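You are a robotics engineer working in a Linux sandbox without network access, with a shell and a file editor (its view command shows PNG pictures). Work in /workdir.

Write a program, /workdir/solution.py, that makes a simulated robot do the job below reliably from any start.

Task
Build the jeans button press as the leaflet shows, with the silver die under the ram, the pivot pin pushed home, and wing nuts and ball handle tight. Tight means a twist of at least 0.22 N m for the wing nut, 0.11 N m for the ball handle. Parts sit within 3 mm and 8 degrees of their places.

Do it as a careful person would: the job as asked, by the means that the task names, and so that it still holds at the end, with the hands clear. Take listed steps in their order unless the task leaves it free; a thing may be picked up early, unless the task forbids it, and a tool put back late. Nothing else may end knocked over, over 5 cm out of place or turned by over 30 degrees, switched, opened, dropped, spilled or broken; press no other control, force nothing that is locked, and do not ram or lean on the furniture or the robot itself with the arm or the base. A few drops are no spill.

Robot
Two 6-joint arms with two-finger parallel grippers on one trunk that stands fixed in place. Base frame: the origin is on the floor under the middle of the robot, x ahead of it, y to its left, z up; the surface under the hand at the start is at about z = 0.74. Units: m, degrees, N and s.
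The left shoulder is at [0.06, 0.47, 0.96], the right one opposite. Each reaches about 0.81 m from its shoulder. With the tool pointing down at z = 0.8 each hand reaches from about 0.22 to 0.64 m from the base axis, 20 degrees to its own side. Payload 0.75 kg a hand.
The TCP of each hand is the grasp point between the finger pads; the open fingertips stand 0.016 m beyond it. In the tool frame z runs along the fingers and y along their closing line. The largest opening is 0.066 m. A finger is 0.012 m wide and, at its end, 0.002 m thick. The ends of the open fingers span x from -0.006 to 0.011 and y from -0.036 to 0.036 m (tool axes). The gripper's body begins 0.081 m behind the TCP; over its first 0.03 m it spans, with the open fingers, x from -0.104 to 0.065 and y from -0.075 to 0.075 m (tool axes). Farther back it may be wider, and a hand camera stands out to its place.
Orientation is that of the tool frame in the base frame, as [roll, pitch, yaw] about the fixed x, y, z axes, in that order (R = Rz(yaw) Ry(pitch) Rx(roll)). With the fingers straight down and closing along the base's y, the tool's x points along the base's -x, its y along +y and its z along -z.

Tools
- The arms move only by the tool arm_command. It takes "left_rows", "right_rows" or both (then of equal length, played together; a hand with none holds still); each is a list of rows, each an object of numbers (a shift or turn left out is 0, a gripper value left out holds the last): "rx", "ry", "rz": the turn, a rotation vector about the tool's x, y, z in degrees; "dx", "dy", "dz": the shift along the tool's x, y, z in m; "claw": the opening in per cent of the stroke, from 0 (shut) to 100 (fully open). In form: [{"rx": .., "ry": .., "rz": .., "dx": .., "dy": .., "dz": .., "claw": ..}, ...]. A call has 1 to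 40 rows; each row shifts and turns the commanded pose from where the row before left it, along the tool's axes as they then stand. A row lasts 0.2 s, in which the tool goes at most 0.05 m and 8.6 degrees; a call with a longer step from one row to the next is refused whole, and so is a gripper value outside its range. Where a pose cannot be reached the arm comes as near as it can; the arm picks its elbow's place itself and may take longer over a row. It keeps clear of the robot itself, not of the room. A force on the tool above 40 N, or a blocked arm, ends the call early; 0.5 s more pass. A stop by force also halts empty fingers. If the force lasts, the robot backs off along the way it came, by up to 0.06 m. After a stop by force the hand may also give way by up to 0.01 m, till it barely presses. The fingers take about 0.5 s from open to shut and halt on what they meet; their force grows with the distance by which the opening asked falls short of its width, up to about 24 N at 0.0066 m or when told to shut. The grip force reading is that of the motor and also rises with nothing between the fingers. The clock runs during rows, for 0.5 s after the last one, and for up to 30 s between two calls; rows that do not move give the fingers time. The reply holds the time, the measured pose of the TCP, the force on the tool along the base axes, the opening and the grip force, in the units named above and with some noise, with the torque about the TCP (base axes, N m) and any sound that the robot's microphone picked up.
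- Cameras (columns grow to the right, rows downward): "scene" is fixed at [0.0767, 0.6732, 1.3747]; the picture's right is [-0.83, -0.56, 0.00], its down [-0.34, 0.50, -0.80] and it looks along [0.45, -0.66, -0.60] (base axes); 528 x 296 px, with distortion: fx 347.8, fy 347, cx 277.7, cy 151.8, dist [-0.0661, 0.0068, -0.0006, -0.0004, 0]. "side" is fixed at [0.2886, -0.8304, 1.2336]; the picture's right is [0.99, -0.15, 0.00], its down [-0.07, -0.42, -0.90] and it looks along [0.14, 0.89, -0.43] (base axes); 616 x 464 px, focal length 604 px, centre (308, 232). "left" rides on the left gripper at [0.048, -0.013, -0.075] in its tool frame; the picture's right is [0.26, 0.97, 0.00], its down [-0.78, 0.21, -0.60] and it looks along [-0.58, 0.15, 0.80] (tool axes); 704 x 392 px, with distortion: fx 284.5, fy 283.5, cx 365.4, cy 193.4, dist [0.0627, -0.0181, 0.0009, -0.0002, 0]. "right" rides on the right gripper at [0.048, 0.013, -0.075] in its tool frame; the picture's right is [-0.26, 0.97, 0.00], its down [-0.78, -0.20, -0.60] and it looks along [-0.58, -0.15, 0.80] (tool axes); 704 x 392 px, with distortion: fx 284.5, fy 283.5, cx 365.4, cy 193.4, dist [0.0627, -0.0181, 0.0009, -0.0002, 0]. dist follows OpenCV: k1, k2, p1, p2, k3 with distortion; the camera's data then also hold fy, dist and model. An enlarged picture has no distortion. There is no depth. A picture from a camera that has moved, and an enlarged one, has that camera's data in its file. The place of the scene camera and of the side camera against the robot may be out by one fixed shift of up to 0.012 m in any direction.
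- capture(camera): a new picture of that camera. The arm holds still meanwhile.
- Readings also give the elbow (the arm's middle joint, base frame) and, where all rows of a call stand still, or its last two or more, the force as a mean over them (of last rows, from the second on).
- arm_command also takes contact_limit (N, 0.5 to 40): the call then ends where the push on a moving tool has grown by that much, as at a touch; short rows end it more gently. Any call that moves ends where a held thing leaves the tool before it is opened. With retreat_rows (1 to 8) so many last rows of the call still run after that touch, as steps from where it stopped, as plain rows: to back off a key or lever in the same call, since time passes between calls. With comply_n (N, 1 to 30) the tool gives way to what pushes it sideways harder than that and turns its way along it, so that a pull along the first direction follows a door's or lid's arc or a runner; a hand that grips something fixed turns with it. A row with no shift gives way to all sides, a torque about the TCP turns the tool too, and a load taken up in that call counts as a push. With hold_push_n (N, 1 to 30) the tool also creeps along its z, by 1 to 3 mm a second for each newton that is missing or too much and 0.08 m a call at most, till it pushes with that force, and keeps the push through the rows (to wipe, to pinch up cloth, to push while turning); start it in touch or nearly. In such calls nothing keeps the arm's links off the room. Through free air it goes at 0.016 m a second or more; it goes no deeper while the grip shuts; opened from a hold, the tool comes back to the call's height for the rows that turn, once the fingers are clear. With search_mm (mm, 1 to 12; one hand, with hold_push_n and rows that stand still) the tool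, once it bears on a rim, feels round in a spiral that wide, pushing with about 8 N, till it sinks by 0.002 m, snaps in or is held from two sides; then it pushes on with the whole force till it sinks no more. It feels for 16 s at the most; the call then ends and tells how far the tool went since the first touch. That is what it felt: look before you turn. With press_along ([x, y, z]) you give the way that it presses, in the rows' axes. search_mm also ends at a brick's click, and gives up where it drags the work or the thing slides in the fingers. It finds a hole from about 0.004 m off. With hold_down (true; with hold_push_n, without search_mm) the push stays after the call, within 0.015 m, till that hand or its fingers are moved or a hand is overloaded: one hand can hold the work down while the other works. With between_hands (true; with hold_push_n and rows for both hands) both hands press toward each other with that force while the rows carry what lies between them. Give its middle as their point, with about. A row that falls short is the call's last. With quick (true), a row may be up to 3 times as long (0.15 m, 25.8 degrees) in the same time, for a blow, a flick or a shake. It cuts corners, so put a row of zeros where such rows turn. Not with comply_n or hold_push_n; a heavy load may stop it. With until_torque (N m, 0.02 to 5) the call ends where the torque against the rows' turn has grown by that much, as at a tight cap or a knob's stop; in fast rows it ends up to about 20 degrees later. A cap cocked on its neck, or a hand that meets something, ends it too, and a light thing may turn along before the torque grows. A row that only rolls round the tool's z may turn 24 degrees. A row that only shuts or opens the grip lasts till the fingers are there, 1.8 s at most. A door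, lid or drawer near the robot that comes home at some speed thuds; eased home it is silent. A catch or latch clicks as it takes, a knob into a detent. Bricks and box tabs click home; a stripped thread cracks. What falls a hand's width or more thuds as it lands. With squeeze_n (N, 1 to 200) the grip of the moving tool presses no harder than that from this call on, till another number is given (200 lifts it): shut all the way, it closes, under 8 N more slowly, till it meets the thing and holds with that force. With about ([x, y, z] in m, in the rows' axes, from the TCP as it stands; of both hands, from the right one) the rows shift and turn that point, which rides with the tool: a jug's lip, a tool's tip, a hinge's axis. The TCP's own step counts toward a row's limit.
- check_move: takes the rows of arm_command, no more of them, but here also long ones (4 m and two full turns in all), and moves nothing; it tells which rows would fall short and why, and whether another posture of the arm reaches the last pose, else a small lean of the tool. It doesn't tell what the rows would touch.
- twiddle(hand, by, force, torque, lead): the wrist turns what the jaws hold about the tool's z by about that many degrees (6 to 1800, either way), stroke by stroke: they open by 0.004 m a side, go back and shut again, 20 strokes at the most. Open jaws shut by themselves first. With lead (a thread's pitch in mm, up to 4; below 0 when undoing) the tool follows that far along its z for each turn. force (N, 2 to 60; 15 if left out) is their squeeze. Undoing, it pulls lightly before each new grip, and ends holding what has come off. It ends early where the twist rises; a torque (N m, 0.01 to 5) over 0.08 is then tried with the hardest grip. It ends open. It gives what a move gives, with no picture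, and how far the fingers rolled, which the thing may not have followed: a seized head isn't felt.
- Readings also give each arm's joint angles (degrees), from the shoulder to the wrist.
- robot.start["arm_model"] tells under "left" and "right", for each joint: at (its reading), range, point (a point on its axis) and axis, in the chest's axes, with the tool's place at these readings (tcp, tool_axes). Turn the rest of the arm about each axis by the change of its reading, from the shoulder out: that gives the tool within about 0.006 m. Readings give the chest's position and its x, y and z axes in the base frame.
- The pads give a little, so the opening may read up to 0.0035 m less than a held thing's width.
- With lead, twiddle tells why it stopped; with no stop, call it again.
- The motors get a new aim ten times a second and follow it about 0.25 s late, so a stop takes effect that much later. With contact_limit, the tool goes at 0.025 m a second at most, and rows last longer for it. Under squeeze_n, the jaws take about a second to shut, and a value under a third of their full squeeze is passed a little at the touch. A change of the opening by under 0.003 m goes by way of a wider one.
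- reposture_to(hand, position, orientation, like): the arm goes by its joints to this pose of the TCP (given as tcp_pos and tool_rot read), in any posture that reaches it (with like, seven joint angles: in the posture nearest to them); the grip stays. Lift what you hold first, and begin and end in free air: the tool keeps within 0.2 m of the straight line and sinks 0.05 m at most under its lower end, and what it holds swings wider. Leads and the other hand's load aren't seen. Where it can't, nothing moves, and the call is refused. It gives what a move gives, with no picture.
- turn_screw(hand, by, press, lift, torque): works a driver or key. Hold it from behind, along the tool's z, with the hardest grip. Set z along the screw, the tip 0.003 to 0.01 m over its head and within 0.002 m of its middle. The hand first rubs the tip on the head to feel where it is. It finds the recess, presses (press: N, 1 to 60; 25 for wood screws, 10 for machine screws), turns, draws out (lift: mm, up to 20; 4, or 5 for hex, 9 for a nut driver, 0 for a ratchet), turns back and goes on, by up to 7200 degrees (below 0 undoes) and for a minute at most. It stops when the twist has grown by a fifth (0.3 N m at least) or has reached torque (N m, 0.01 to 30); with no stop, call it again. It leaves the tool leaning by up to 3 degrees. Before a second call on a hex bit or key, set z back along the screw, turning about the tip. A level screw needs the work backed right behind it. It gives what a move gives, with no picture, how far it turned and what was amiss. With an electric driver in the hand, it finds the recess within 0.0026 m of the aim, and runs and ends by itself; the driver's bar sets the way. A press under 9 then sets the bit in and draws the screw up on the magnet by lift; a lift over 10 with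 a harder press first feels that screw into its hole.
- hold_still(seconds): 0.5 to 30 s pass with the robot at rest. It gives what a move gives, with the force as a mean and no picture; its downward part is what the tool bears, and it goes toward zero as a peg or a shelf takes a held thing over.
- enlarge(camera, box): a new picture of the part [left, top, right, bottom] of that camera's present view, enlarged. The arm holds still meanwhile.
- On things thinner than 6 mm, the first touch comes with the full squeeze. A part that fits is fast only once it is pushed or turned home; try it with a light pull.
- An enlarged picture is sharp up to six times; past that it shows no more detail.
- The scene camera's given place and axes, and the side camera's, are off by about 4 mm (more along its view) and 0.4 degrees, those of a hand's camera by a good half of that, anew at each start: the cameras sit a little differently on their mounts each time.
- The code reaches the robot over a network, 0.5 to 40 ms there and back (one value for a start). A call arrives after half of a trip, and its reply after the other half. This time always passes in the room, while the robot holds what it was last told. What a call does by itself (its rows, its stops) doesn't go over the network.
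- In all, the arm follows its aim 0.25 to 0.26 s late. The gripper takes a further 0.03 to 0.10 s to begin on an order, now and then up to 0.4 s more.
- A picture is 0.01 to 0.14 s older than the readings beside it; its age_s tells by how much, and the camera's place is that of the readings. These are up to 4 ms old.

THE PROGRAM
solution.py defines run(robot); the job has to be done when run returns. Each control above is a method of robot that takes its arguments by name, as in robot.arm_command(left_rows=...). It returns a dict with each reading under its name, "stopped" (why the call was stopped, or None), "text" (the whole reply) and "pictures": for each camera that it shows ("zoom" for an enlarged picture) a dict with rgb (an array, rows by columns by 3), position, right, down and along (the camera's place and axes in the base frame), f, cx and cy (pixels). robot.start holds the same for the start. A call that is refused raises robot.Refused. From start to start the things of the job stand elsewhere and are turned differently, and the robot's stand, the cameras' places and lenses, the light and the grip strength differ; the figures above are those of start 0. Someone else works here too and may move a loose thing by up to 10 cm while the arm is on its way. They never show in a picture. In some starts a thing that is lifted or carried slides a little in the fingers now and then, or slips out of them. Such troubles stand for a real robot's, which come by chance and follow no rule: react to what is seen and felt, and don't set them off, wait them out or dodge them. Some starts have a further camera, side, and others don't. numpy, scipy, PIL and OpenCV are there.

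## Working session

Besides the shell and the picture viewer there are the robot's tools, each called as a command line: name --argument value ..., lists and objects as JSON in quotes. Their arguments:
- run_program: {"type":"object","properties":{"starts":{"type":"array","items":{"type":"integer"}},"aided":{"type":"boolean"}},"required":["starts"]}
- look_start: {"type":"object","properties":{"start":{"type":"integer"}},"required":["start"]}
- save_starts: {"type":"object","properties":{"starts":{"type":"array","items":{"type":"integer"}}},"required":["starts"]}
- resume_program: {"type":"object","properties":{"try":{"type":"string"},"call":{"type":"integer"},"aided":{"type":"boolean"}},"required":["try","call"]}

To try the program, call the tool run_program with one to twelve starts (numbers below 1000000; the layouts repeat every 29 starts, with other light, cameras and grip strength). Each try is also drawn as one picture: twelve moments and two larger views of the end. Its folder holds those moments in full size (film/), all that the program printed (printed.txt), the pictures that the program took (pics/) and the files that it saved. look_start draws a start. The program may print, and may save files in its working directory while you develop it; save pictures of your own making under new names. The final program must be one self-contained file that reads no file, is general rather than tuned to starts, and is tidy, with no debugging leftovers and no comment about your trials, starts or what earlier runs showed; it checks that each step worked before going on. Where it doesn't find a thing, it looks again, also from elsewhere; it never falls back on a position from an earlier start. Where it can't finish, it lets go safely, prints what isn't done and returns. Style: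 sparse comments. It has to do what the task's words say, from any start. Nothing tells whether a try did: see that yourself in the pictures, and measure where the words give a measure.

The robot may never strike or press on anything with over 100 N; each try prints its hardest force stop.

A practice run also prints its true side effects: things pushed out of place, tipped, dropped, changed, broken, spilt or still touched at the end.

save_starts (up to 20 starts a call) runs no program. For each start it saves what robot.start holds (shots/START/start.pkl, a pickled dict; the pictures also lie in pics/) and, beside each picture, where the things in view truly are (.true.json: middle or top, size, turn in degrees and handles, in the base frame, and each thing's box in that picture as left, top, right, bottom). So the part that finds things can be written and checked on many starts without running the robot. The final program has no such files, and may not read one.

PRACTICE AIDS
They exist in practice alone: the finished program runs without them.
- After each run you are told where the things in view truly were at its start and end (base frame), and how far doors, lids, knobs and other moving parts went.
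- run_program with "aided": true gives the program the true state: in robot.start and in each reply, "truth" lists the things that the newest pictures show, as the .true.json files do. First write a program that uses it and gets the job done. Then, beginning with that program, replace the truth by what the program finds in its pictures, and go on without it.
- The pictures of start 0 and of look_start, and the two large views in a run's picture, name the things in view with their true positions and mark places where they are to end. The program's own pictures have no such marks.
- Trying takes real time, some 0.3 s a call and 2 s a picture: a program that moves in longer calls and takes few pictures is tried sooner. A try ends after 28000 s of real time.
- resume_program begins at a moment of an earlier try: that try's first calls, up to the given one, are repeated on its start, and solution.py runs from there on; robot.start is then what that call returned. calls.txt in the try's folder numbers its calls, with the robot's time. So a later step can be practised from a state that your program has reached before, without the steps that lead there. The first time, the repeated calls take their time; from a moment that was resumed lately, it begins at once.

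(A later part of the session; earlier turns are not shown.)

```bash
cd /workdir && sed -n 1,520p src/job.py
```

```text
PARK = (0.24, 0.52, 1.05)
# Where each hand looks to take in its side of the board: ahead of the base and outward from it, and the picture's spin.
SURVEY = ((-0.18, 0.34, 0), (-0.05, 0.38, 0), (0.1, 0.33, 0), (0.1, 0.07, 0), (-0.16, 0.04, 0), (-0.08, 0.12, 100), (-0.02, 0.2, -110))
HALVES = ((0.03, 0, 0.53, 0.5), (0.47, 0, 0.97, 0.5))
TIGHT = {'wing nut': 0.22, 'ball': 0.11}
LOOSE = ('lever', 'pin', 'ball')
PITCH, JOINT_DRAG = 0.001, 0.08


class Seat:
    """Where a part belongs on its target (mm), how deep it goes past the rim, and how far off it still finds its way in."""

    def __init__(self, kind, target, place, depth, capture, short=0.0, lead=(0, 0, 0), R=None):
        self.kind, self.target, self.local = kind, target, at(np.eye(4), *place, R)
        self.depth, self.capture, self.short, self.lead = depth / 1000, capture / 1000, short / 1000, np.divide(lead, 1000)
        self.twist = {'frame': 0.4, 'lever': 1.0, 'pin': 2.0}.get(kind, 6) * DEG
        self.slant = {'frame': 1.0, 'ram': 1.2, 'lever': 1.5}.get(kind, 2.5) * DEG

    @property
    def P(self):
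        return self.target.T @ self.local

    @property
    def way(self):
        return -self.P[:3, 2]

    def judge(self, under, stance, space):
        """What it costs that the camera cannot see the target, which lies at under, or that a threaded part cannot be turned far."""
        rim, view = apply(stance.P, self.lead + UP * (self.depth - self.short + 0.001)), space.arm.outlook(stance.lifted)
        cost = 0.0
        if self.kind == 'frame' or self.target is space.scene.frame:
            screens = [(fingers(round(stance.hold.width * 1000)), stance.lifted, 0), (SHAPES[self.kind], stance.lifted @ stance.hold.G, 0)]
            count = len(edge_points(view, self.target.shape, under, screens, 500)[0])
            cost += 0.15 * max(60 - count, 0) if self.kind == 'frame' else 0.07 * max(80 - count, 0) + (not view.inside(view.project(rim)))
        elif self.target is space.scene.base:
            cost += 1.5 * space.scene.hidden(rim, view.T[:3, 3])
        if self.kind in TIGHT:
            short = 12 - len(arc(space, stance.T, stance.q, stance.P, stance.opening, 12))
            cost += 0.3 * short + 0.5 * max(short - 6, 0)
        return cost

    def station(self, P):
        spins, out = 1 if SPINS.get(self.kind) == 1 else 24, P[:3, 2]
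        judge = functools.partial(self.judge, P @ inv(self.local))
        return Station(shifted(P, out * self.short), out * (self.depth - self.short + 0.012), spins, 0.003, seat=judge)


class Mover:
    """Moves the two arms about the scene, one at a time."""

    def __init__(self, robot):
        self.robot, self.scene = robot, Scene()
        self.arms = [Arm(robot, side) for side in ('left', 'right')]
        base, frame, lever = self.scene.base, self.scene.frame, self.scene.lever
        seats = ([Seat('frame', base, (5, 13, 20), 19, 1.3)]
                 + [Seat('washer', base, (x, 13, 29.9), 9.1, 1.6, 5.5) for x in (-80, 90)]
                 + [Seat('wing nut', base, (x, 13, 31.9), 7.1, 1.4, 5.5) for x in (-80, 90)]
                 + [Seat('silver die', frame, (-30, 0, 0.5), 9.4, 1.2), Seat('brass die', base, (-45, -35, 10.6), 9.4, 1.2),
                    Seat('black die', base, (15, -35, 10.6), 9.4, 1.2), Seat('spring', frame, (-30.2, 0, 109), 6, 1.8),
                    Seat('ram', frame, (-30.2, 0, 62), 73, 1.8), Seat('lever', frame, (-40.2, 0, 148.2), 21.8, 0.9, lead=(68, 0, 0)),
                    Seat('pin', frame, (28, 17.6, 158.2), 31, 1.4, 6, R=rot([math.pi / 2, 0, 0])),
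                    Seat('ball', lever, (-72, 0, 7.7), 8.3, 1.4, 6.7)])
        for part, seat in zip(self.scene.parts, seats):
            part.seat = seat

    def space(self, arm, *but):
        return Space(self.scene, arm, self.scene.points(*but))

    def go(self, arm, q, **options):
        part, G = arm.held or (None, None)
        space = self.space(arm, part)
        if not arm.in_step:
            arm.resync()
        if arm.heavy:
            goals = [q] + [arm.turned_to(q[:3] + np.radians([0, k, -2 * k]), arm.fk(q)[:3, :3], q) for k in (1, 2, 3)]
            paths = (space.carry(arm.q, goal, arm.hold, G, toil) for toil in (0.97, 1.1) for goal in goals if goal is not None)
            path, options = next(filter(None, paths), None), {'rest': True}
        else:
            path = q is not None and space.route(arm.q, q, arm.width, part and (part.shape, G))
        if not path:
            stash(noway=(arm.side, arm.q, q, arm.width, part and (part.kind, G)), errors=arm.errors, parts=[(p.kind, p.T) for p in self.scene.things(part)])
            raise Setback('no free way')
        note('go', arm.side, len(path), np.degrees(q))
        arm.parked = False
        arm.drive(path, pace=0.025 if part else 0.04, corners=len(path) < 12, **options)
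        if np.abs(arm.q - path[-1]).max() > 8 * DEG:
            raise Setback('the arm did not get there')

    def parking(self, arm):
        return arm.ik(pose(tool_axes(0.3 * arm.sign, 0), np.multiply(PARK, (1, arm.sign, 1))))

    def use(self, arm):
        """Parks every other arm."""
        for other in self.arms:
            if other is not arm and not other.parked:
                self.go(other, self.parking(other))
                other.parked = True

    def widest(self, arm, poses, least, *but):
        """The widest useful opening that is free at these poses."""
        space = self.space(arm, *but)
        need = min([0.004] + [space.gap(T, least) - 0.0003 for T in poses])
        for opening in np.minimum(least + np.array([0.014, 0.009, 0.004]), STROKE):
            if min(space.gap(T, opening) for T in poses) > need:
                return opening
        return least

    def reach(self, arm, T, entry):
        """Brings the fingers along their own line to T."""
        for back, pace in ((entry - 0.014, 0.012), (0.014, 0.008), (0.002, 0.005)):
            arm.slide(shifted(T, -T[:3, 2] * back), pace=pace)
            if back > 0.01 and not arm.settle(shifted(T, -T[:3, 2] * back), 0.0035 if back > 0.015 else 0.002):
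                break
        else:
            arm.settle(T)
        if np.linalg.norm(arm.miss(T, TIP)[0]) > 0.0035:
            raise Setback('something is in the way')

    def withdraw(self, arm, distance=0.04):
        """Draws the fingers back along their own line, or else upward."""
        T = arm.tool
        for way, share in itertools.product((-T[:3, 2], unit(UP - T[:3, 2]), UP), (1, 0.6)):
            path = arm.line(shifted(T, way * distance * share))
            if path:
                return arm.drive(path, pace=0.012)
        arm.drive([arm.q - (0, distance / 0.5, 0, 0, 0, 0)], pace=0.012)


class Lookout(Mover):
    """Finds things and measures where they are."""

    def survey(self):
        """Calibrates both arms over the board, and finds the base and all the parts."""
        scene, shift = self.scene, self.wander()
        for arm in self.arms:
            arm.resync()
            arm.drive([self.parking(arm)], opening=STROKE)
            arm.parked = True
        pictures = [*self.robot.start['pictures'].values(), self.robot.capture(camera='scene')['pictures']['scene']]
        scene.base.T = spot_base([View(picture) for picture in pictures])
        scene.board.T = scene.holders.T = pose(None, scene.base.T[:3, 3])
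        views, bases = [], []
        for arm in self.arms:
            own = self.scan(arm, shift)
            arm.calibrate(own)
            bases.append(find_base([arm.locate(view) for view in own if view.dist.any()]))
            views += own
        arm.shift(*np.round((bases[0] - bases[1])[:2, 3] / GRID) * GRID)
        views = [view.arm.locate(view) for view in views]
        scene.base.T = bases[0]
        scene.board.T = scene.holders.T = find_board([view for view in views if view.dist.any()], bases[0][:3, 3])
        self.seek(scene.parts, views)
        for one, other in (scene.parts[1:3], scene.parts[3:5]):
            if one.T is None or other.T is not None and (one.centre - other.centre) @ scene.base.T[:3, 0] > 0:
                one.T, other.T = other.T, one.T

    def wander(self):
        """A new shift for the places from which the board is scanned."""
        self.scans = getattr(self, 'scans', -1) + 1
        return min(self.scans, 1) * 0.05 * rot_z(2.4 * self.scans)[:, 1]

    def scan(self, arm, shift):
        """Pictures of this arm's side of the board."""
        self.use(arm)
        views, space = [], self.space(arm)
        for x, y, spin in SURVEY:
            point = self.scene.board.T[:3, 3] + shift + (x, y * arm.sign, 0)
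            for slant, yaw, distance in itertools.product((12, 20, 28, 36, 44), (0, 15, 30), (0.31, 0.35, 0.39)):
                T = arm.facing(point, distance, -yaw * DEG * arm.sign, slant * DEG, spin * DEG * arm.sign)
                q = arm.ik(T, reach=0.58)
                if q is not None and T[2, 3] > 0.97 and T[0, 3] > 0.18 and min(space.gap(T, STROKE), space.forearm(q)) > 0.012:
                    self.go(arm, q, rest=True, opening=STROKE)
                    whole = arm.look()
                    views += [whole] + [arm.enlarged(np.multiply(box, (whole.w, whole.h) * 2)) for box in HALVES]
                    break
        return views

    def viewers(self, point, count):
        """Brings one arm after another to see the point, each time from a new side."""
        options, rays = [], []
        for arm, slant, yaw, distance, spin in itertools.product(self.arms, (15, 30, 42, 55), range(0, 360, 30), (0.25, 0.32), (0, 90, -90)):
            T = arm.facing(point, distance, yaw * DEG, slant * DEG, spin * DEG)
            if T[2, 3] > 0.9 and T[0, 3] > 0.2 and T[1, 3] * arm.sign > -0.25:
                options.append((float(strain(arm, T)) + abs(slant - 35) / 40 + 5 * distance, arm, T, unit(arm.eye(T)[:3, 3] - point)))
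        spaces = {arm: self.space(arm) for arm in self.arms}
        for _ in range(count):
            options.sort(key=lambda option: option[0] + 0.3 * option[1].parked + sum(12 * max(option[3] @ ray - 0.7, 0) for ray in rays))
            for cost, arm, T, ray in options:
                q = arm.solve(T)[0]
                if cost < 6 and min(spaces[arm].gap(T, STROKE), spaces[arm].forearm(q)) > 0.015 and not self.scene.hidden(point + ray * 0.035, point + ray * 0.25):
                    rays.append(ray)
                    self.use(arm)
                    self.go(arm, q, rest=True, opening=STROKE)
                    yield arm
                    break

    def seek(self, wanted, views=()):
        """Finds parts that are missing or in doubt: in the pictures at hand, by a closer look, then all over the board."""
        scene, views, seen, spots = self.scene, list(views), [], []
        for turn in range(5):
            doubtful = [part for part in scene.parts if part.doubtful and all(math.dist(part.centre[:2], other[:2]) > 0.04 for other in seen)]
            places, fresh = [part.centre for part in doubtful] + spots, len(views)
            if doubtful and not turn:
                self.use(None)
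            for part in doubtful:
                part.T, part.doubtful = None, False
            missing = [part for part in scene.parts if part.T is None]
            if not any(part in wanted or part in doubtful for part in missing):
                break
            for place in places:
                if all(math.dist(place[:2], other[:2]) > 0.04 for other in seen):
                    seen.append(np.r_[place[:2], scene.support(place) + 0.01])
                    for arm in self.viewers(seen[-1], 2):
                        views += filter(None, (arm.look(), arm.zoom(seen[-1:], 0.1)))
            if len(views) == fresh and (turn or not views):
                shift = self.wander()
                views += [view for arm in self.arms for view in self.scan(arm, shift)]
            for part in missing:
                if part.kind in TINTS:
                    part.T = find_tinted(scene, views, part)
            spots = Search(scene, [view for view in views if not view.dist.any()]).find([part for part in missing if part.kind not in TINTS])
            note('seek', turn, len(views), 'missing', [p.kind for p in scene.parts if p.T is None], 'doubtful', [p.kind for p in scene.parts if p.doubtful], len(spots))
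        for part in scene.parts:
            part.doubtful = False

    def seek_press(self):
        base = self.scene.base
        T = find_base([arm.look() for arm in self.viewers(base.centre + UP * 0.01, 3)])
        self.scene.move(base, T if T[:3, 0] @ base.T[:3, 0] > 0 else T @ pose(rot_z(math.pi)))
        base.doubtful = False

    def blockers(self, part, eye, T):
        found, ray = [], apply(T, part.shape.middle) - eye
        for other in self.scene.things(part):
            share = np.clip((other.centre - eye) @ ray / (ray @ ray), 0, 1)
            if np.linalg.norm(other.centre - eye - share * ray) < other.shape.radius + part.shape.radius:
                found.append((other.shape, other.T, -0.0002))
        return found

    def refit(self, arm, part, prior, reach, starts=(), enough=0.6):
        """Fits a part in a new close picture, from its last pose and if need be from others; returns as fit_shape does."""
        view = arm.zoom(apply(part.T, part.shape.corners), 0.012)
        if view is None:
            return part.T, 0.0, 0
        blockers = self.blockers(part, view.T[:3, 3], part.T)
        fits = [fit_shape([view], part.shape, part.T, prior, reach, blockers)]
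        if fits[0][1] < enough:
            fits += [fit_shape([view], part.shape, T, prior, reach, blockers) for T in starts]
        T, share, count = max(fits, key=lambda fit: fit[1] * fit[2] / (fit[2] + 15))
        note('  fit', part.kind, (apply(T, part.shape.middle) - part.centre) * 1e3, np.degrees(rotvec(T[:3, :3] @ part.T[:3, :3].T)), share, count, len(fits))
        stash(kind=part.kind, T0=part.T, T=T, views=[(view.T, view.n)])
        return T, share, count

    def verify(self, arm, part):
        """Measures a loose part from near by, and tells whether it is still there."""
        starts = [shifted(part.T, rot_z(k * math.pi / 3)[:, 0] * 0.007) for k in range(6)]
        T, share, count = self.refit(arm, part, play(part.kind, part.T, 3), 0.005, starts, 0.52)
        part.doubtful = share < (0.37 if part.kind == 'wing nut' else 0.45)
        if not part.doubtful:
            part.T = T
        return not part.doubtful

    def gauge(self, arm):
        """Measures how the part sits in the fingers."""
        part, G = arm.held
        centre = apply(inv(G) @ arm.hold.G, arm.hold.centre)
        view = arm.zoom(apply(arm.tool @ G, part.shape.corners), 0.008)
        if view is None or arm.width < arm.hold.width - 0.006:
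            raise Setback('the %s has slipped' % part.kind)
        due, axes = view.tool @ G, view.tool[:3, :3]
        blockers, prior = self.blockers(part, view.T[:3, 3], due), leeway((1, 0.3, 0.7), (1, 1.5, 1), axes)
        if len(edge_points(view, part.shape, due, blockers, 260)[0]) < 0.7 * len(edge_points(view, part.shape, due, (), 260)[0]):
            note('  gauge: hidden')
            return

        def tried(pivot, x, z, spin=0):
            start = shifted(turned(due @ pose(rot_z(spin * DEG)), apply(due, centre), axes[:, 1] * pivot * DEG), axes @ (x, 0, z) / 1000)
            T, share, _ = fit_shape([view], part.shape, start, prior, 0.003, blockers, pivot=centre)
            return share - 0.008 * abs(pivot) ** 0.8 - 0.012 * math.hypot(x, z) ** 0.6, share, T

        pivots, spins = (0,) if part.kind == 'lever' else (0, -8, 8), range(0, 60, 6) if part.kind == 'pin' else (0,)
        fits = [tried(pivot, 0, 0, spin) for pivot in pivots for spin in spins]
        if max(fit[1] for fit in fits) < 0.6:
            down = unit(-axes[2, ::2])
            fits += [tried(pivot, *down * far) for pivot in (0, -9, 9, -18, 18) for far in range(0, 33 if part.shape.radius > 0.04 else 13, 4)]
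        if max(fit[1] for fit in fits) < 0.6:
            fits += [tried(*start) for start in itertools.product(range(-36, 37, 9), (-5, 0, 5), (-5, 0, 5, 10))]
        _, share, T = max(fits, key=lambda fit: fit[0])
        note('  gauge', part.kind, (apply(T, centre) - apply(due, centre)) @ axes * 1e3, np.degrees(rotvec(T[:3, :3] @ due[:3, :3].T)) @ axes, share, len(fits))
        stash(kind=part.kind, T0=due, T=T, views=[(view.T, view.n)])
        if share < 0.35:
            raise Setback('the %s cannot be made out in the fingers' % part.kind)
        part.T, arm.held = T, (part, inv(view.tool) @ T)

    def aim(self, arm, target, point):
        """Measures where the press, and the target on it, lie as this arm sees them near that point; tells whether it saw the target well."""
        scene, base = self.scene, self.scene.base
        views = [view for view in (arm.look(), arm.zoom([point], 0.03)) if view]
        scene.move(base, matched(pose(None, (*base.T[:2, 3], BOARD_Z)), base.T))
        if scene.frame.built:
            scene.move(scene.frame, scene.frame.seat.P)
        built = [base] + [part for part in scene.parts if part.built]
        fixed = [part for part in built if part.kind not in LOOSE and part.kind != 'wing nut']
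        shape, pivot = joined([(part.shape, inv(base.T) @ part.T) for part in fixed]), apply(inv(base.T), point)
        blockers = [(arm.held[0].shape, views[0].tool @ arm.held[1], 0.0005)] if arm.held else []
        blockers += [(part.shape, part.T, 0.001) for part in built if part not in fixed]

        def tried(x, y, yaw):
            T = turned(at(base.T, x, y, 0), point, UP * yaw * DEG)
            T = fit_shape(views[:1], shape, T, leeway((4, 4, 1.2), (0.3, 0.3, 2)), 0.007, blockers, 500, pivot)[0]
            return fit_shape(views, shape, T, leeway((1, 1, 0.7), (0.2, 0.2, 1)), 0.0015, blockers, 500, pivot)

        fits = [tried(0, 0, 0)]
        if fits[0][1] < 0.6 and fits[0][2] >= 60:
            fits += [tried(*start) for start in ((9, 0, 0), (-9, 0, 0), (0, 9, 0), (0, -9, 0), (0, 0, 4), (0, 0, -4))]
        T, share, count = max(fits, key=lambda fit: fit[1] * fit[2] / (fit[2] + 30))
        note('  aim', (apply(T, pivot) - point) * 1e3, np.degrees(rotvec(T[:3, :3] @ base.T[:3, :3].T)), share, count, len(fits))
        if count >= 60 and share > 0.4:
            scene.move(base, T)
        elif count >= 200:
            base.doubtful = True
            raise Setback('the press is not where it was')
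        blockers = blockers[:bool(arm.held)] + [(part.shape, part.T, -0.0002 if part in fixed else 0.001) for part in built if part is not target]
        pivot = apply(inv(target.T), apply(base.T, pivot))
        if target is scene.lever:
            T, share, count = self.fit_lever(views, blockers, pivot)
        else:
            T, share, count = fit_shape(views, target.shape, target.T, leeway(0.4, (0.15, 0.15, 0.4)), 0.001, blockers, 500, pivot)
        note('  aim', target.kind, (apply(T, pivot) - apply(target.T, pivot)) * 1e3, np.degrees(rotvec(T[:3, :3] @ target.T[:3, :3].T)), share, count)
        stash(kind=target.kind, T0=target.T, T=T, views=[(v.T, v.n) for v in views])
        if share > 0.4:
            scene.move(target, T)
        return share > 0.5

    def fit_lever(self, views, blockers, pivot):
        """The lever's pose in the fork, where it has some play."""
        seat, fits = self.scene.lever.seat, []
        prior, hole = leeway((2.5, 4, 1.2), (1, 1, 1.5), seat.P[:3, :3]), apply(seat.P, seat.lead + UP * 0.01)
        for yaw, along in itertools.product((0, -1.5, 1.5, -3, 3), (0, -3, 3) if self.scene.pin.built else (0, -3, 3, -6, 6)):
            start = turned(at(seat.P, along, 0, 0), hole, UP * yaw * DEG)
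            fits.append(fit_shape(views, SHAPES['lever'], start, prior, 0.003, blockers, 400, pivot, seat.P))
        return max(fits, key=lambda fit: fit[1])

    def confirm(self, arm, part):
        """Makes sure by sight that the part sits where it was put on its seat."""
        seat, local = part.seat, inv(part.seat.P) @ part.T
        starts = [(0, 0, 0, rot_z(spin * DEG)) for spin in range(20, 180, 20) if part.kind == 'wing nut'] + [(0, 0, 5)]
        for k, arm in enumerate(itertools.chain([arm, arm], self.viewers(part.centre, 2))):
            if k:
                self.aim(arm, seat.target, part.centre)
            part.T = seat.P @ local
            T, share, count = self.refit(arm, part, leeway(1.5, (1, 1, 4)), 0.003, [at(part.T, *start) for start in starts], 0.5)
            if count >= 45 and share > 0.45:
                off, part.T = np.linalg.norm(apply(T, part.shape.middle) - part.centre), T
                if off < 0.0035:
                    return
                if k > 1:
                    raise Setback('the %s is not quite in its place' % part.kind)
        part.doubtful = True
        raise Setback('the %s is not in its place' % part.kind)


class Handler(Lookout):
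    """Picks parts up, and puts them down or in."""

    def pick(self, part, stance):
        hold, arm = stance.hold, stance.hold.arm
        part.failed.append(hold)
        self.use(arm)
        self.go(arm, stance.q_entry)
        arm.jaws(self.widest(arm, [between(stance.T, stance.entry, k / 2) for k in range(3)], stance.opening, part))
        before = part.T
        if not self.verify(arm, part):
            part.failed.pop()
            self.scene.doubt(part)
            raise Setback('the %s is not where it was' % part.kind)
        if part.kind not in SPINS:
            part.T = matched(part.T, before)
        P, part.doubtful = part.T @ inv(before) @ stance.P, True
        T = P @ inv(hold.G)
        self.reach(arm, T, hold.entry)
        if hold.grip[3] < 1:
            arm.slide(shifted(T, -UP * 0.003), pace=0.003, free=False)
        arm.resync()
        arm.jaws(0, 10 if part.kind == 'washer' else 200)
        note('  width', arm.width * 1e3, 'of', hold.width * 1e3, 'off', apply(inv(T), arm.tool[:3, 3]) * 1e3)
        if not hold.width - 0.005 < arm.width < hold.width + 0.003:
            raise Setback('missed the ' + part.kind)
        lying = part.T if part.kind == 'lever' else matched(part.T, P)
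        slip = apply(inv(arm.tool) @ lying, hold.centre) - apply(hold.G, hold.centre)
        arm.held, arm.hold, arm.stance = (part, shifted(hold.G, slip * (1, 0, 1))), hold, stance
        self.lift(arm, stance.rise)
        self.gauge(arm)

    def lift(self, arm, rise):
        if arm.heavy:
            path = [arm.turned_to(arm.q[:3] - (0, 0, share * rise[2] / Chain.FORE), arm.tool[:3, :3], arm.q) for share in (0.2, 0.4, 0.6, 0.8, 1)]
            arm.drive([q for q in path if q is not None] or [arm.q], free=False)
        else:
            arm.slide(shifted(arm.tool, rise), pace=0.008)

    def hover(self, arm, T, way):
        """Brings the tool to a little before T, so that it comes on from there."""
        gap = (T[:3, 3] - arm.tool[:3, 3]) @ way
        if arm.heavy:
            return self.lift(arm, UP * (0.013 - gap)) if gap < 0.008 else None
        if gap < 0.011:
            arm.slide(shifted(arm.tool, way * (gap - 0.016)), pace=0.006)
        arm.slide(shifted(T, -way * (0.009 if abs(way[2]) > 0.5 else 0.006)), pace=0.004)

    def probe(self, arm, seat, P):
        """Feeds the held part toward P, its pose at the rim; returns whether it went in, and where it met the rim."""
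        way, G = seat.way, arm.held[1]
        T, point = P @ inv(G), apply(G, seat.lead)
        self.hover(arm, T, way)
        side = np.linalg.svd([way])[2][1:]
        stalls, fixes, met = 0, 0, None
        trace = []
        for _ in range(60):
            shift, turn = arm.miss(T, point)
            swing = arm.levers(point)[:3, 1]
            swung = unit(swing) @ way > 0.8
            line = unit(swing) if swung else way
            gap = shift @ way
            aside = shift - line * gap / (line @ way)
            trace.append('%.1f/%.1f' % (np.linalg.norm(aside) * 1e3, gap * 1e3))
            if stalls < 3 and (gap > -0.001 or met is None):
                met = way * gap - shift
            if gap < -0.0025 or stalls > (5 if seat.kind in TIGHT and gap < -0.0004 else 8):
                break
            askew = abs(turn[2]) > seat.twist or np.linalg.norm(turn[:2]) > seat.slant
            care = weights(0.3, 0.5 * seat.slant / DEG, line, 2.5, 0.6 * seat.twist / DEG)
            if gap > 0.0015 and fixes < 14 and (askew or np.linalg.norm(aside) > 0.0006 + 0.1 * max(gap - 0.004, 0)):
                arm.nudge(aside + line * min(gap - 0.004, 0), turn, point, care)
                fixes += 1
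                trace[-1] += 'T'
                continue
            push = np.eye(6)[1] * 0.0018 / np.linalg.norm(swing)
            if stalls > 2:
                sway = 0.002 * np.array([math.cos(2.4 * stalls), math.sin(2.4 * stalls)]) @ side + shift - way * gap
                J = arm.levers(point)[:3] * (1, not swung, not swung, 1, 1, 0)
                arm.step(J.T @ np.linalg.solve(J @ J.T + 1e-3 * np.eye(3), sway + way * 0.0018 * (not swung)) + push * swung, False)
                trace[-1] += 'W'
            elif swung:
                arm.step(push, gap > 0.003, 0.7)
            else:
                care = weights(0.4, 0.6 * seat.slant / DEG, way, 0.7, 0.6 * seat.twist / DEG)
                arm.nudge(aside * (gap > 0) + way * 0.0025, turn * (gap > 0), point, care, gap > 0.003)
            gain = gap - arm.miss(T, point)[0] @ way
            stalls = stalls + 1 if stalls > 2 or (gap < 0.0025 and gain < 0.0004) else 0
        note('  probe', ' '.join(trace), 'met', met * 1e3, 'turn', np.degrees(turn))
        low, high = {'wing nut': (-0.0048, 0.0018), 'ball': (-0.009, 0.0018)}.get(seat.kind, (-1, -0.0025))
        return low < gap < high, met

    def lower(self, arm, P):
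        """Lowers the frame toward P, its pose at the tips of the studs; returns as probe does.

        The shoulder cannot lift it out there. So the wrist is set first, for the place to which one joint alone then swings it.
        """
        G = arm.held[1]
        T, point, holes = P @ inv(G), G[:3, 3], apply(G, [(-0.085, 0, 0), (0.085, 0, 0)])
        fall = 1 if arm.fitted(T, point, [0, 1, 2, 3, 4, 5])[1] > arm.q[1] + 0.8 * DEG else 2
        q = arm.fitted(T, point, sorted({0, fall, 2, 3, 4, 5}))
        if angle_between(arm.fk(q), T) > 3.5 * DEG:
            raise Setback('the frame cannot be held level over the studs')
        q[fall] = arm.q[1] if fall == 1 else q[2] - 2 * DEG
        arm.drive([q], pace=0.006, free=False, rest=True)
        stalls, fixes, begun, met = 0, 0, False, np.zeros(3)
        trace = []
        for _ in range(60):
            q = arm.fitted(T, point, [fall, 3, 4, 5])
            trim = (q - arm.q) * (0, 0, 0, 1, 1, 1)
            aside = (apply(arm.fk(q - trim), holes) - apply(arm.fk(q), holes)) * (1, 1, 0)
            gaps = (apply(arm.tool, holes) - apply(T, holes))[:, 2]
            trace.append('%.1f/%.1f' % (np.linalg.norm(aside, axis=1).max() * 1e3, gaps.mean() * 1e3))
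            if gaps.min() > -0.001 and stalls < 3:
                met = aside.mean(0)
            if gaps.max() < -0.003 or stalls > (9 if gaps.min() > 0.003 else 6 if fall == 1 else 3):
                break
            if gaps.min() > 0.0015 and fixes < (14 if begun else 8) and np.linalg.norm(aside, axis=1).max() > (0.0009 if begun else 0.0005):
                arm.ease(0.55 * trim, fall)
                fixes += 1
                trace[-1] += 'T'
                continue
            push = np.clip(0.35 * gaps.min(), 0.0018, 0.007) / -arm.levers(point)[2, fall]
            arm.step(np.eye(6)[fall] * push, gaps.min() > 0.003 and stalls < 4, 0.75 if fall == 1 else 0.5)
            gain = gaps.mean() - (apply(arm.tool, point) - apply(T, point))[2]
            stalls, begun = stalls + 1 if gain < 0.0006 else 0, True
        note('  lower', fall, ' '.join(trace), 'met', met * 1e3, 'gaps', gaps * 1e3, 'turn', np.degrees(arm.miss(T, point)[1]))
        return gaps.max() < -0.003, met

    def peek(self, arm, ball):
        """Holds the ball aside, so that the camera sees the end of the lever."""
        seat, G, frame, space = ball.seat, arm.held[1], self.scene.frame, self.space(arm, ball)
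        marks = apply(seat.P, [(x, y, 0) for x in (-0.01, 0.01) for y in (-0.006, 0.006)] + [UP * seat.depth])
        over = shifted(matched(seat.P, arm.tool @ G), UP * (seat.depth + 0.016)) @ inv(G)
        for far, yaw in itertools.product((0.012, 0.022, 0.032, 0.045, 0.06), range(0, 360, 30)):
            T = shifted(over, rot_z(yaw * DEG)[:, 0] * far)
            view, screens = arm.outlook(T), ((ball.shape, T @ G), (fingers(32), T), (frame.shape, frame.T))
            if view.inside(view.project(marks), 25).all() and not any(
                    shape.hides(apply(inv(U), marks), apply(inv(U), view.T[:3, 3]), 0.003).any() for shape, U in screens):
                path = space.gap(T, arm.width, (ball.shape, G)) > 0.006 and arm.line(T)
                if path:
                    note('  peek', far * 1e3, yaw)
                    return arm.drive(path, pace=0.008, rest=True)

    def feed(self, arm, part):
        """Feeds the held part into its seat, trying nearby places till it goes in."""
        seat = part.seat
        side = np.linalg.svd([seat.way])[2][1:]
        spots = np.stack(np.meshgrid(*[np.arange(-12, 13) * 0.0003] * 2), -1).reshape(-1, 2)
        chance = (1 + np.sum(spots ** 2, 1) / 0.001 ** 2) ** -2.5

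        def caught(place):
            return np.exp(-(np.linalg.norm(spots - place, axis=-1) / seat.capture) ** 4)

        for _ in range(3 if part.kind == 'ball' else 7):
            self.gauge(arm)
```

```bash
cd /workdir && sed -n 520,1083p src/job.py | cut -c1-200 | head -300
```

```text
            self.gauge(arm)
            if part.kind == 'ball':
                self.peek(arm, part)
            self.aim(arm, seat.target, apply(seat.P, seat.lead) - seat.way * seat.depth)
            way, G = seat.way, arm.held[1]
            P = seat.P if SPINS.get(part.kind) == 1 else matched(seat.P, arm.tool @ G)
            T = shifted(P, -way * seat.short) @ inv(G)
            if arm.ik(T, arm.q) is None or self.space(arm, part).gap(T, arm.width) < -0.002:
                raise Setback('the %s has shifted too far in the fingers' % part.kind)
            offset = spots[np.argmax(caught(spots[:, None]) @ chance)] @ side
            rim = shifted(P, offset - way * seat.depth)
            inside, met = self.lower(arm, rim) if arm.heavy else self.probe(arm, seat, rim)
            if inside and (self.start_thread if part.kind in TIGHT else self.push_in)(arm, part, shifted(P, (offset + met) / 2)):
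                return
            chance *= 1 - 0.8 * caught(side @ (offset + met))
            self.hover(arm, shifted(P, -way * (seat.depth + 0.006)) @ inv(G), way)
        raise Setback('the %s does not go in' % part.kind)

    def push_in(self, arm, part, P):
        """Takes a part that is past the rim on toward P; returns whether it is in far enough to be let go."""
        seat = part.seat
        P, lead = shifted(P, -seat.way * seat.short), seat.lead if part.kind in ('frame', 'lever') else arm.hold.centre
        if part.kind == 'pin':
            arm.slide(P @ inv(arm.held[1]), pace=0.004, free=False)
        patience, allowed = {'pin': (2, 0.015), 'frame': (5, 0.0045)}.get(part.kind, (8, 0.003))
        inside = self.press(arm, P, seat.way, lead, 0 if seat.short else 0.0015, patience) < allowed
        if inside and part.kind == 'lever':
            # On top of a cheek the lever swivels in the fingers unfelt.
            self.gauge(arm)
            return (apply(part.T, lead) - apply(P, lead))[2] < 0.011
        return inside

    def start_thread(self, arm, part, P):
        """Turns the held part on its stud as far as the arm can, with a light push; returns whether the thread has caught."""
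        now = arm.tool @ arm.held[1]
        S = matched(shifted(P, UP * (now[2, 3] - P[2, 3] - 0.0015)), now)
        path = arc(self.space(arm, part), S @ inv(arm.held[1]), arm.q, S, arm.stance.opening, 24)
        note('  start thread', len(path) * 6)
        if path:
            arm.drive(path, pace=0.014, free=False)
        part.turns = len(path) * ARC / (2 * math.pi)
        return self.threaded(arm, part)

    def threaded(self, arm, part):
        """Pulls lightly: a part on its thread stays where it is, or brings along what it is screwed to."""
        seat, G, ball = part.seat, arm.held[1], part.kind == 'ball'
        start, stud, lever, frame = arm.tool, seat.P[:3, 3], self.scene.lever, self.scene.frame
        if ball:
            start = shifted(start, UP * max(stud[2] + seat.short - (start @ G)[2, 3], 0))
            arm.slide(start, pace=0.004, free=False)
            target, hinge, turns = lever, lever.seat.lead + UP * 0.01, (0.3, 2, 2)
        else:
            target, hinge, turns = frame, apply(inv(frame.T), stud) * (-1.4, 0, 0), (0.4, 1, 0.3)

        def found(view, starts, shift):
            blockers = [(part.shape, view.tool @ G, 0.001)] + [(frame.shape, frame.T, 0)] * ball
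            fits = [fit_shape([view], target.shape, T, leeway(shift, turns, T[:3, :3]), 0.0015, blockers, 400, hinge) for T in starts]
            return max(fits, key=lambda fit: fit[1])

        first, centre = arm.look(), apply(target.T, hinge)
        before, clear, _ = found(first, [turned(target.T, centre, UP * yaw * DEG) for yaw in ((0, -1, 1, -2, 2, -3, 3) if ball else (0,))], 0.7)
        start, tip, way, pull = arm.tool, apply(before @ inv(target.T), stud), UP, UP * 0.008
        if ball:
            way, side = unit(np.cross(tip - first.T[:3, 3], before[:3, 0])), lever.seat.P[:3, 1]
            off = (tip - lever.seat.P[:3, 3]) @ side
            pull = max((UP * rise + side * np.clip(aside, -0.004 - off, 0.004 - off) for rise in (0.006, 0.009) for aside in (-0.005, 0.005)),
                       key=lambda pull: abs(pull @ way))
        arm.slide(shifted(start, pull), pace=0.004, free=False)
        if ball:
            arm.settle(shifted(start, pull), 0.0015, G[:3, 3], 3)
        moved = (arm.tool @ G - start @ G)[:3, 3]
        caught = not ball and moved[2] < 0.0018
        note('  pull', pull * 1e3, 'moved', moved * 1e3, 'seen', moved @ way * 1e3)
        if not caught and abs(moved @ way) > 0.0015:
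            swing = np.cross(tip - centre, moved) / np.sum((tip - centre) ** 2)
            after, share, count = found(arm.look(), [turned(before, centre, swing * k) for k in (0, 0.5, 1)], 0.4)
            followed = (apply(after @ inv(before), tip) - tip) @ way / (moved @ way)
            caught = followed > 0.27 or share < 0.55 * clear if ball else share > 0.35 and followed > 0.5
            note('  followed', followed, share, count, 'before', clear)
        tell(part.kind)
        if caught:
            arm.slide(start, pace=0.004, free=False)
        return caught

    def press(self, arm, P, way, lead, beyond, patience=2):
        """Moves the held part on toward P till it is there or stuck; returns how far it is short."""
        T, point, stalls = P @ inv(arm.held[1]), apply(arm.held[1], lead), 0
        trace = []
        side = np.linalg.svd([way])[2][1:]
        for _ in range(50):
            shift, turn = arm.miss(T, point)
            gap = shift @ way
            trace.append('%.1f/%.1f' % (np.linalg.norm(shift - way * gap) * 1e3, gap * 1e3))
            if gap < 0.0005 - beyond or stalls > (1 if gap < 0.0015 else 2 if gap < 0.0025 else patience):
                break
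            sway = 0.003 * (stalls > 2) * np.array([math.cos(2.4 * stalls), math.sin(2.4 * stalls)]) @ side
            arm.nudge(0.5 * (shift - way * gap) + sway + way * np.clip(0.6 * gap, 0.0018, 0.005 if stalls < 2 else 0.003), 0.5 * turn,
                      point, weights(0.5, 1, way, 0.7, 0.6 if arm.heavy else 2), False, 0.75)
            stalls = stalls + 1 if gap - arm.miss(T, point)[0] @ way < 0.0004 else 0
        note('  press', ' '.join(trace), 'turn', np.degrees(turn))
        return gap

    def release(self, arm):
        part, G = arm.held
        T = arm.tool
        opening = self.widest(arm, [T, shifted(T, -T[:3, 2] * 0.02)], arm.stance.opening, part)
        part.T, part.doubtful, arm.held = T @ G, True, None
        arm.resync()
        arm.jaws(opening)
        note('  let go', (arm.tool[:3, 3] - T[:3, 3]) * 1e3, opening * 1e3)
        self.withdraw(arm, arm.hold.entry)

    def put_down(self, part, stance):
        arm = stance.hold.arm
        arm.stance = stance
        self.go(arm, stance.q_over)
        with contextlib.suppress(Setback):
            self.gauge(arm)
        G = arm.held[1]
        P = stance.P if part.kind in SPINS else matched(stance.P, arm.tool @ G)
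        T = P @ inv(G)
        if arm.line(T) is None or self.space(arm, part).gap(T, arm.width) < -0.002:
            T = shifted(stance.T, UP * (apply(stance.P, part.shape.corners)[:, 2].min() - apply(stance.T @ G, part.shape.corners)[:, 2].min()))
        self.hover(arm, T, -UP)
        self.press(arm, T @ G, -UP, stance.hold.centre, 0.003)
        self.release(arm)
        part.T = P if P[2, 2] < 0.7 else pose(rot_z(heading(P)), (*P[:2, 3], BOARD_Z))
        if not self.verify(arm, part):
            raise Setback('the %s has not stayed as it was put down' % part.kind)

    def fetch(self, part):
        """Brings the part to just before its seat; returns the arm."""
        for _ in range(5):
            pick, put, last = plan_transfer(self.scene, self.arms, part, part.seat.station(part.seat.P))
            self.pick(part, pick)
            if last:
                put.hold.arm.stance = put
                self.go(put.hold.arm, put.q_over)
                return put.hold.arm
            self.put_down(part, put)
            part.failed.pop()
        raise Setback('no way to bring the %s to its place' % part.kind)

    def insert(self, part):
        arm = self.fetch(part)
        self.feed(arm, part)
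        self.leave_seated(arm, part)

    def leave_seated(self, arm, part):
        """Lets go of a part on its seat, and makes sure that it is there."""
        if arm.held:
            self.release(arm)
        seat = part.seat
        part.T, part.doubtful = seat.P if SPINS.get(part.kind) == 1 else matched(seat.P, part.T), False
        if part.kind in TIGHT or part.kind == 'pin':
            part.T = shifted(part.T, -seat.way * seat.short)
        if part.kind != 'pin':
            self.confirm(arm, part)
        part.built = True
        tell(part.kind)

    def stage(self):
        """Moves parts out from where the press will stand in the way of the hands."""
        goals = {self.scene.base: self.scene.base.T}
        for part in self.scene.parts:
            P = goals[part.seat.target] @ part.seat.local
            if len(goals) > 1 and part.T is not None:
                coming = np.vstack([apply(T, other.shape.skin) for other, T in goals.items()][1:])
                move = plan_transfer(self.scene, self.arms, part, part.seat.station(P), coming)
                if move:
                    note('=== staging', part.kind)
                    self.pick(part, move[0])
                    self.put_down(part, move[1])
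                    part.failed.pop()
            goals[part] = P

    def let_go(self):
        """After a setback: puts down what is held and gets the fingers clear."""
        for arm in self.arms:
            if arm.parked:
                continue
            arm.resync()
            part = arm.held and arm.held[0]
            if part:
                with contextlib.suppress(Halted):
                    arm.jaws(0)
                part.T, part.doubtful = arm.tool @ arm.held[1], True
                if arm.width > 0.001:
                    self.set_aside(arm, part)
                    continue
                arm.held = None
            if self.space(arm).gap(arm.tool, arm.width) < 0.015:
                arm.jaws(self.widest(arm, [arm.tool], arm.width + 0.008 * (arm.width > 0.001)))
                self.withdraw(arm)
            if part and np.linalg.norm(part.T[:3, 3] - part.seat.P[:3, 3]) < part.seat.depth + 0.025:
                with contextlib.suppress(Setback):
                    self.leave_seated(arm, part)

    def set_aside(self, arm, part):
        stance = arm.stance
        way, off = unit(stance.rise), stance.P[:3, 3] + stance.rise - part.T[:3, 3]
        if off @ way > 0 and np.linalg.norm(np.cross(off, way)) < 0.03:
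            if part.kind in TIGHT and np.linalg.norm(part.T[:3, 3] - part.seat.P[:3, 3]) < 0.01 and self.threaded(arm, part):
                return self.leave_seated(arm, part)
            self.lift(arm, way * (off @ way))
        self.put_down(part, plan_put(self.scene, part, arm))


class Builder(Handler):
    """Builds the press."""

    def axis(self, part):
        return pose(part.seat.P[:3, :3], part.T[:3, 3])

    def watch(self, arm, part, reach=0.005):
        """Measures a part on its stud."""
        seat, nut = part.seat, part.kind == 'wing nut'
        starts = [at(part.T, 0, 0, 0, rot_z(spin * DEG)) for spin in range(15, 180, 15) if nut]
        starts += [matched(at(seat.P, 0, y, z), part.T) for y in ((0,) if nut else (0, -5, 5)) for z in (0, 3, 6)]
        T, share, count = self.refit(arm, part, leeway((2, 2, 1), (0.4, 0.4, 12)), reach, starts, 0.62 if nut else 0.5)
        if share > 0.38:
            part.T = matched(pose(seat.P[:3, :3], T[:3, 3]), T)
            note('  watch: off', (T[:3, 3] - seat.P[:3, 3]) * 1e3)
        elif count >= 45:
            part.built = False
            self.confirm(arm, part)
            part.built = True
            raise Setback('the %s was not to be seen from the hand that turns it' % part.kind)

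    def come_to(self, arm, part, q, opening):
        """Brings an arm near a part on its stud, and measures that part from there."""
        self.use(arm)
        self.go(arm, q)
        arm.jaws(opening)
        self.aim(arm, part.seat.target, part.centre)
        self.watch(arm, part, 0.005 if part.kind == 'wing nut' else 0.008)

    def enter(self, ball, orbit, spin):
        """Brings the open fingers round the ball."""
        arm, T = orbit.arm, orbit.pose(self.axis(ball), spin)
        self.come_to(arm, ball, arm.solve(shifted(T, -T[:3, 2] * 0.035), orbit.joints(self.axis(ball), spin))[0], orbit.hold.width + SLACK)
        self.reach(arm, orbit.pose(self.axis(ball), spin), 0.035)

    def grip(self, orbit):
        orbit.arm.jaws(0)
        if abs(orbit.arm.width - orbit.hold.width) > 0.004:
            raise Setback('missed the ball')

    def tighten(self, turner, S, spin, goal):
        """Turns on in small steps till the twist is reached or the stroke ends; returns the spin and the greatest steady twist."""
        arm, twists, least = turner.arm, [0.0, 0.0], turner.arm.width - 0.0035
        while spin > turner.low and min(twists[-2:]) < goal and len(twists) < (34 if max(twists[-3:]) > 0.12 else 16) and arm.width > least:
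            before, spin = turner.joints(S, spin), spin - (1 if twists[-1] >= goal else 4) * DEG
            q = turner.joints(S, spin)
            low, high = arm.band(q)
            arm.order(q + np.where(np.abs(q - before) < 0.1 * DEG, (low + high) / 2, np.where(q > before, high, low)))
            twists.append(turner.twist)
        note('  twists', ' '.join('%.2f' % t for t in twists[2:]), 'width', arm.width * 1e3, 'miss', (arm.fk(turner.joints(S, spin)) - arm.tool)[:3, 3] * 1e3)
        arm.resync()
        return spin, max(map(min, zip(twists, twists[1:])))

    def screw_nut(self, nut):
        for _ in range(5):
            if not nut.snug:
                self.run_nut_down(nut)
            twist = self.tighten_nut(nut)
            nut.snug = twist > 0.2
            if twist > 1.45 * TIGHT[nut.kind]:
                return
        raise Setback('the wing nut does not get tight')

    def come_over(self, nut, fork, spin):
        nut.forks.append(fork)
        T = fork.pose(nut.T, spin)
        note('  ' + type(fork).__name__, fork.arm.side, fork.tilt / DEG, fork.yaw / DEG, fork.high / DEG, fork.price, 'slope', T[2, 1])
        self.come_to(fork.arm, nut, fork.arm.solve(shifted(T, -T[:3, 2] * 0.035))[0], fork.OPENING)

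    def run_nut_down(self, nut):
        """Turns a wing nut on by half turns till it comes to a stop on its washer."""
        fork = plan_fork([self.space(arm, nut) for arm in self.arms], nut.seat.P, nut.forks)
        arm, spin, stops = fork.arm, fork.high - 90 * DEG, 0
        self.come_over(nut, fork, spin)
        fork.room = max(nut.height, 0)
        self.reach(arm, fork.pose(nut.T, spin), 0.035)
        for count in range(22):
            S, wings, near = nut.T, fork.wings(nut.T), nut.height < 0.0015 or nut.turns > 5
            fork.room = max(nut.height, 0)
            # Near the washer the strokes end at two places in turn, so that wings that have stayed behind look it.
            start, end, quick = min(wings - 15 * DEG, fork.high), fork.low + 30 * DEG * (near and count % 2), count > 0 and not near
            arm.drive(fork.way(S, spin, start, True), pace=0.08, free=False, quick=True)
            arm.settle(fork.pose(S, start), 0.0018, fork.point, 5)
            arm.jaws(DRIVING)
            try:
                arm.drive(fork.way(S, start, end), pace=0.08 if quick else 0.03, free=False, until_torque=0.16 if near else 0.22, quick=quick)
                spin, stiff = end, fork.twist > 0.25
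            except Halted as halt:
                spin, stiff = fork.spin, not isinstance(halt, Parted)
            note('  stroke', count, 'near' if near else '', 'STIFF' if stiff else '', 'from', (fork.high - start) / DEG, 'by', (start - spin) / DEG, 'twist %.2f' % fork.twist, 'width', arm.width * 1e3
                 'miss', arm.miss(fork.pose(S, spin), fork.point)[0] * 1e3, 'tilt', math.degrees(math.acos(-arm.tool[2, 2])))
            strayed = np.linalg.norm(arm.miss(fork.pose(S, spin), fork.point)[0]) > 0.005
```

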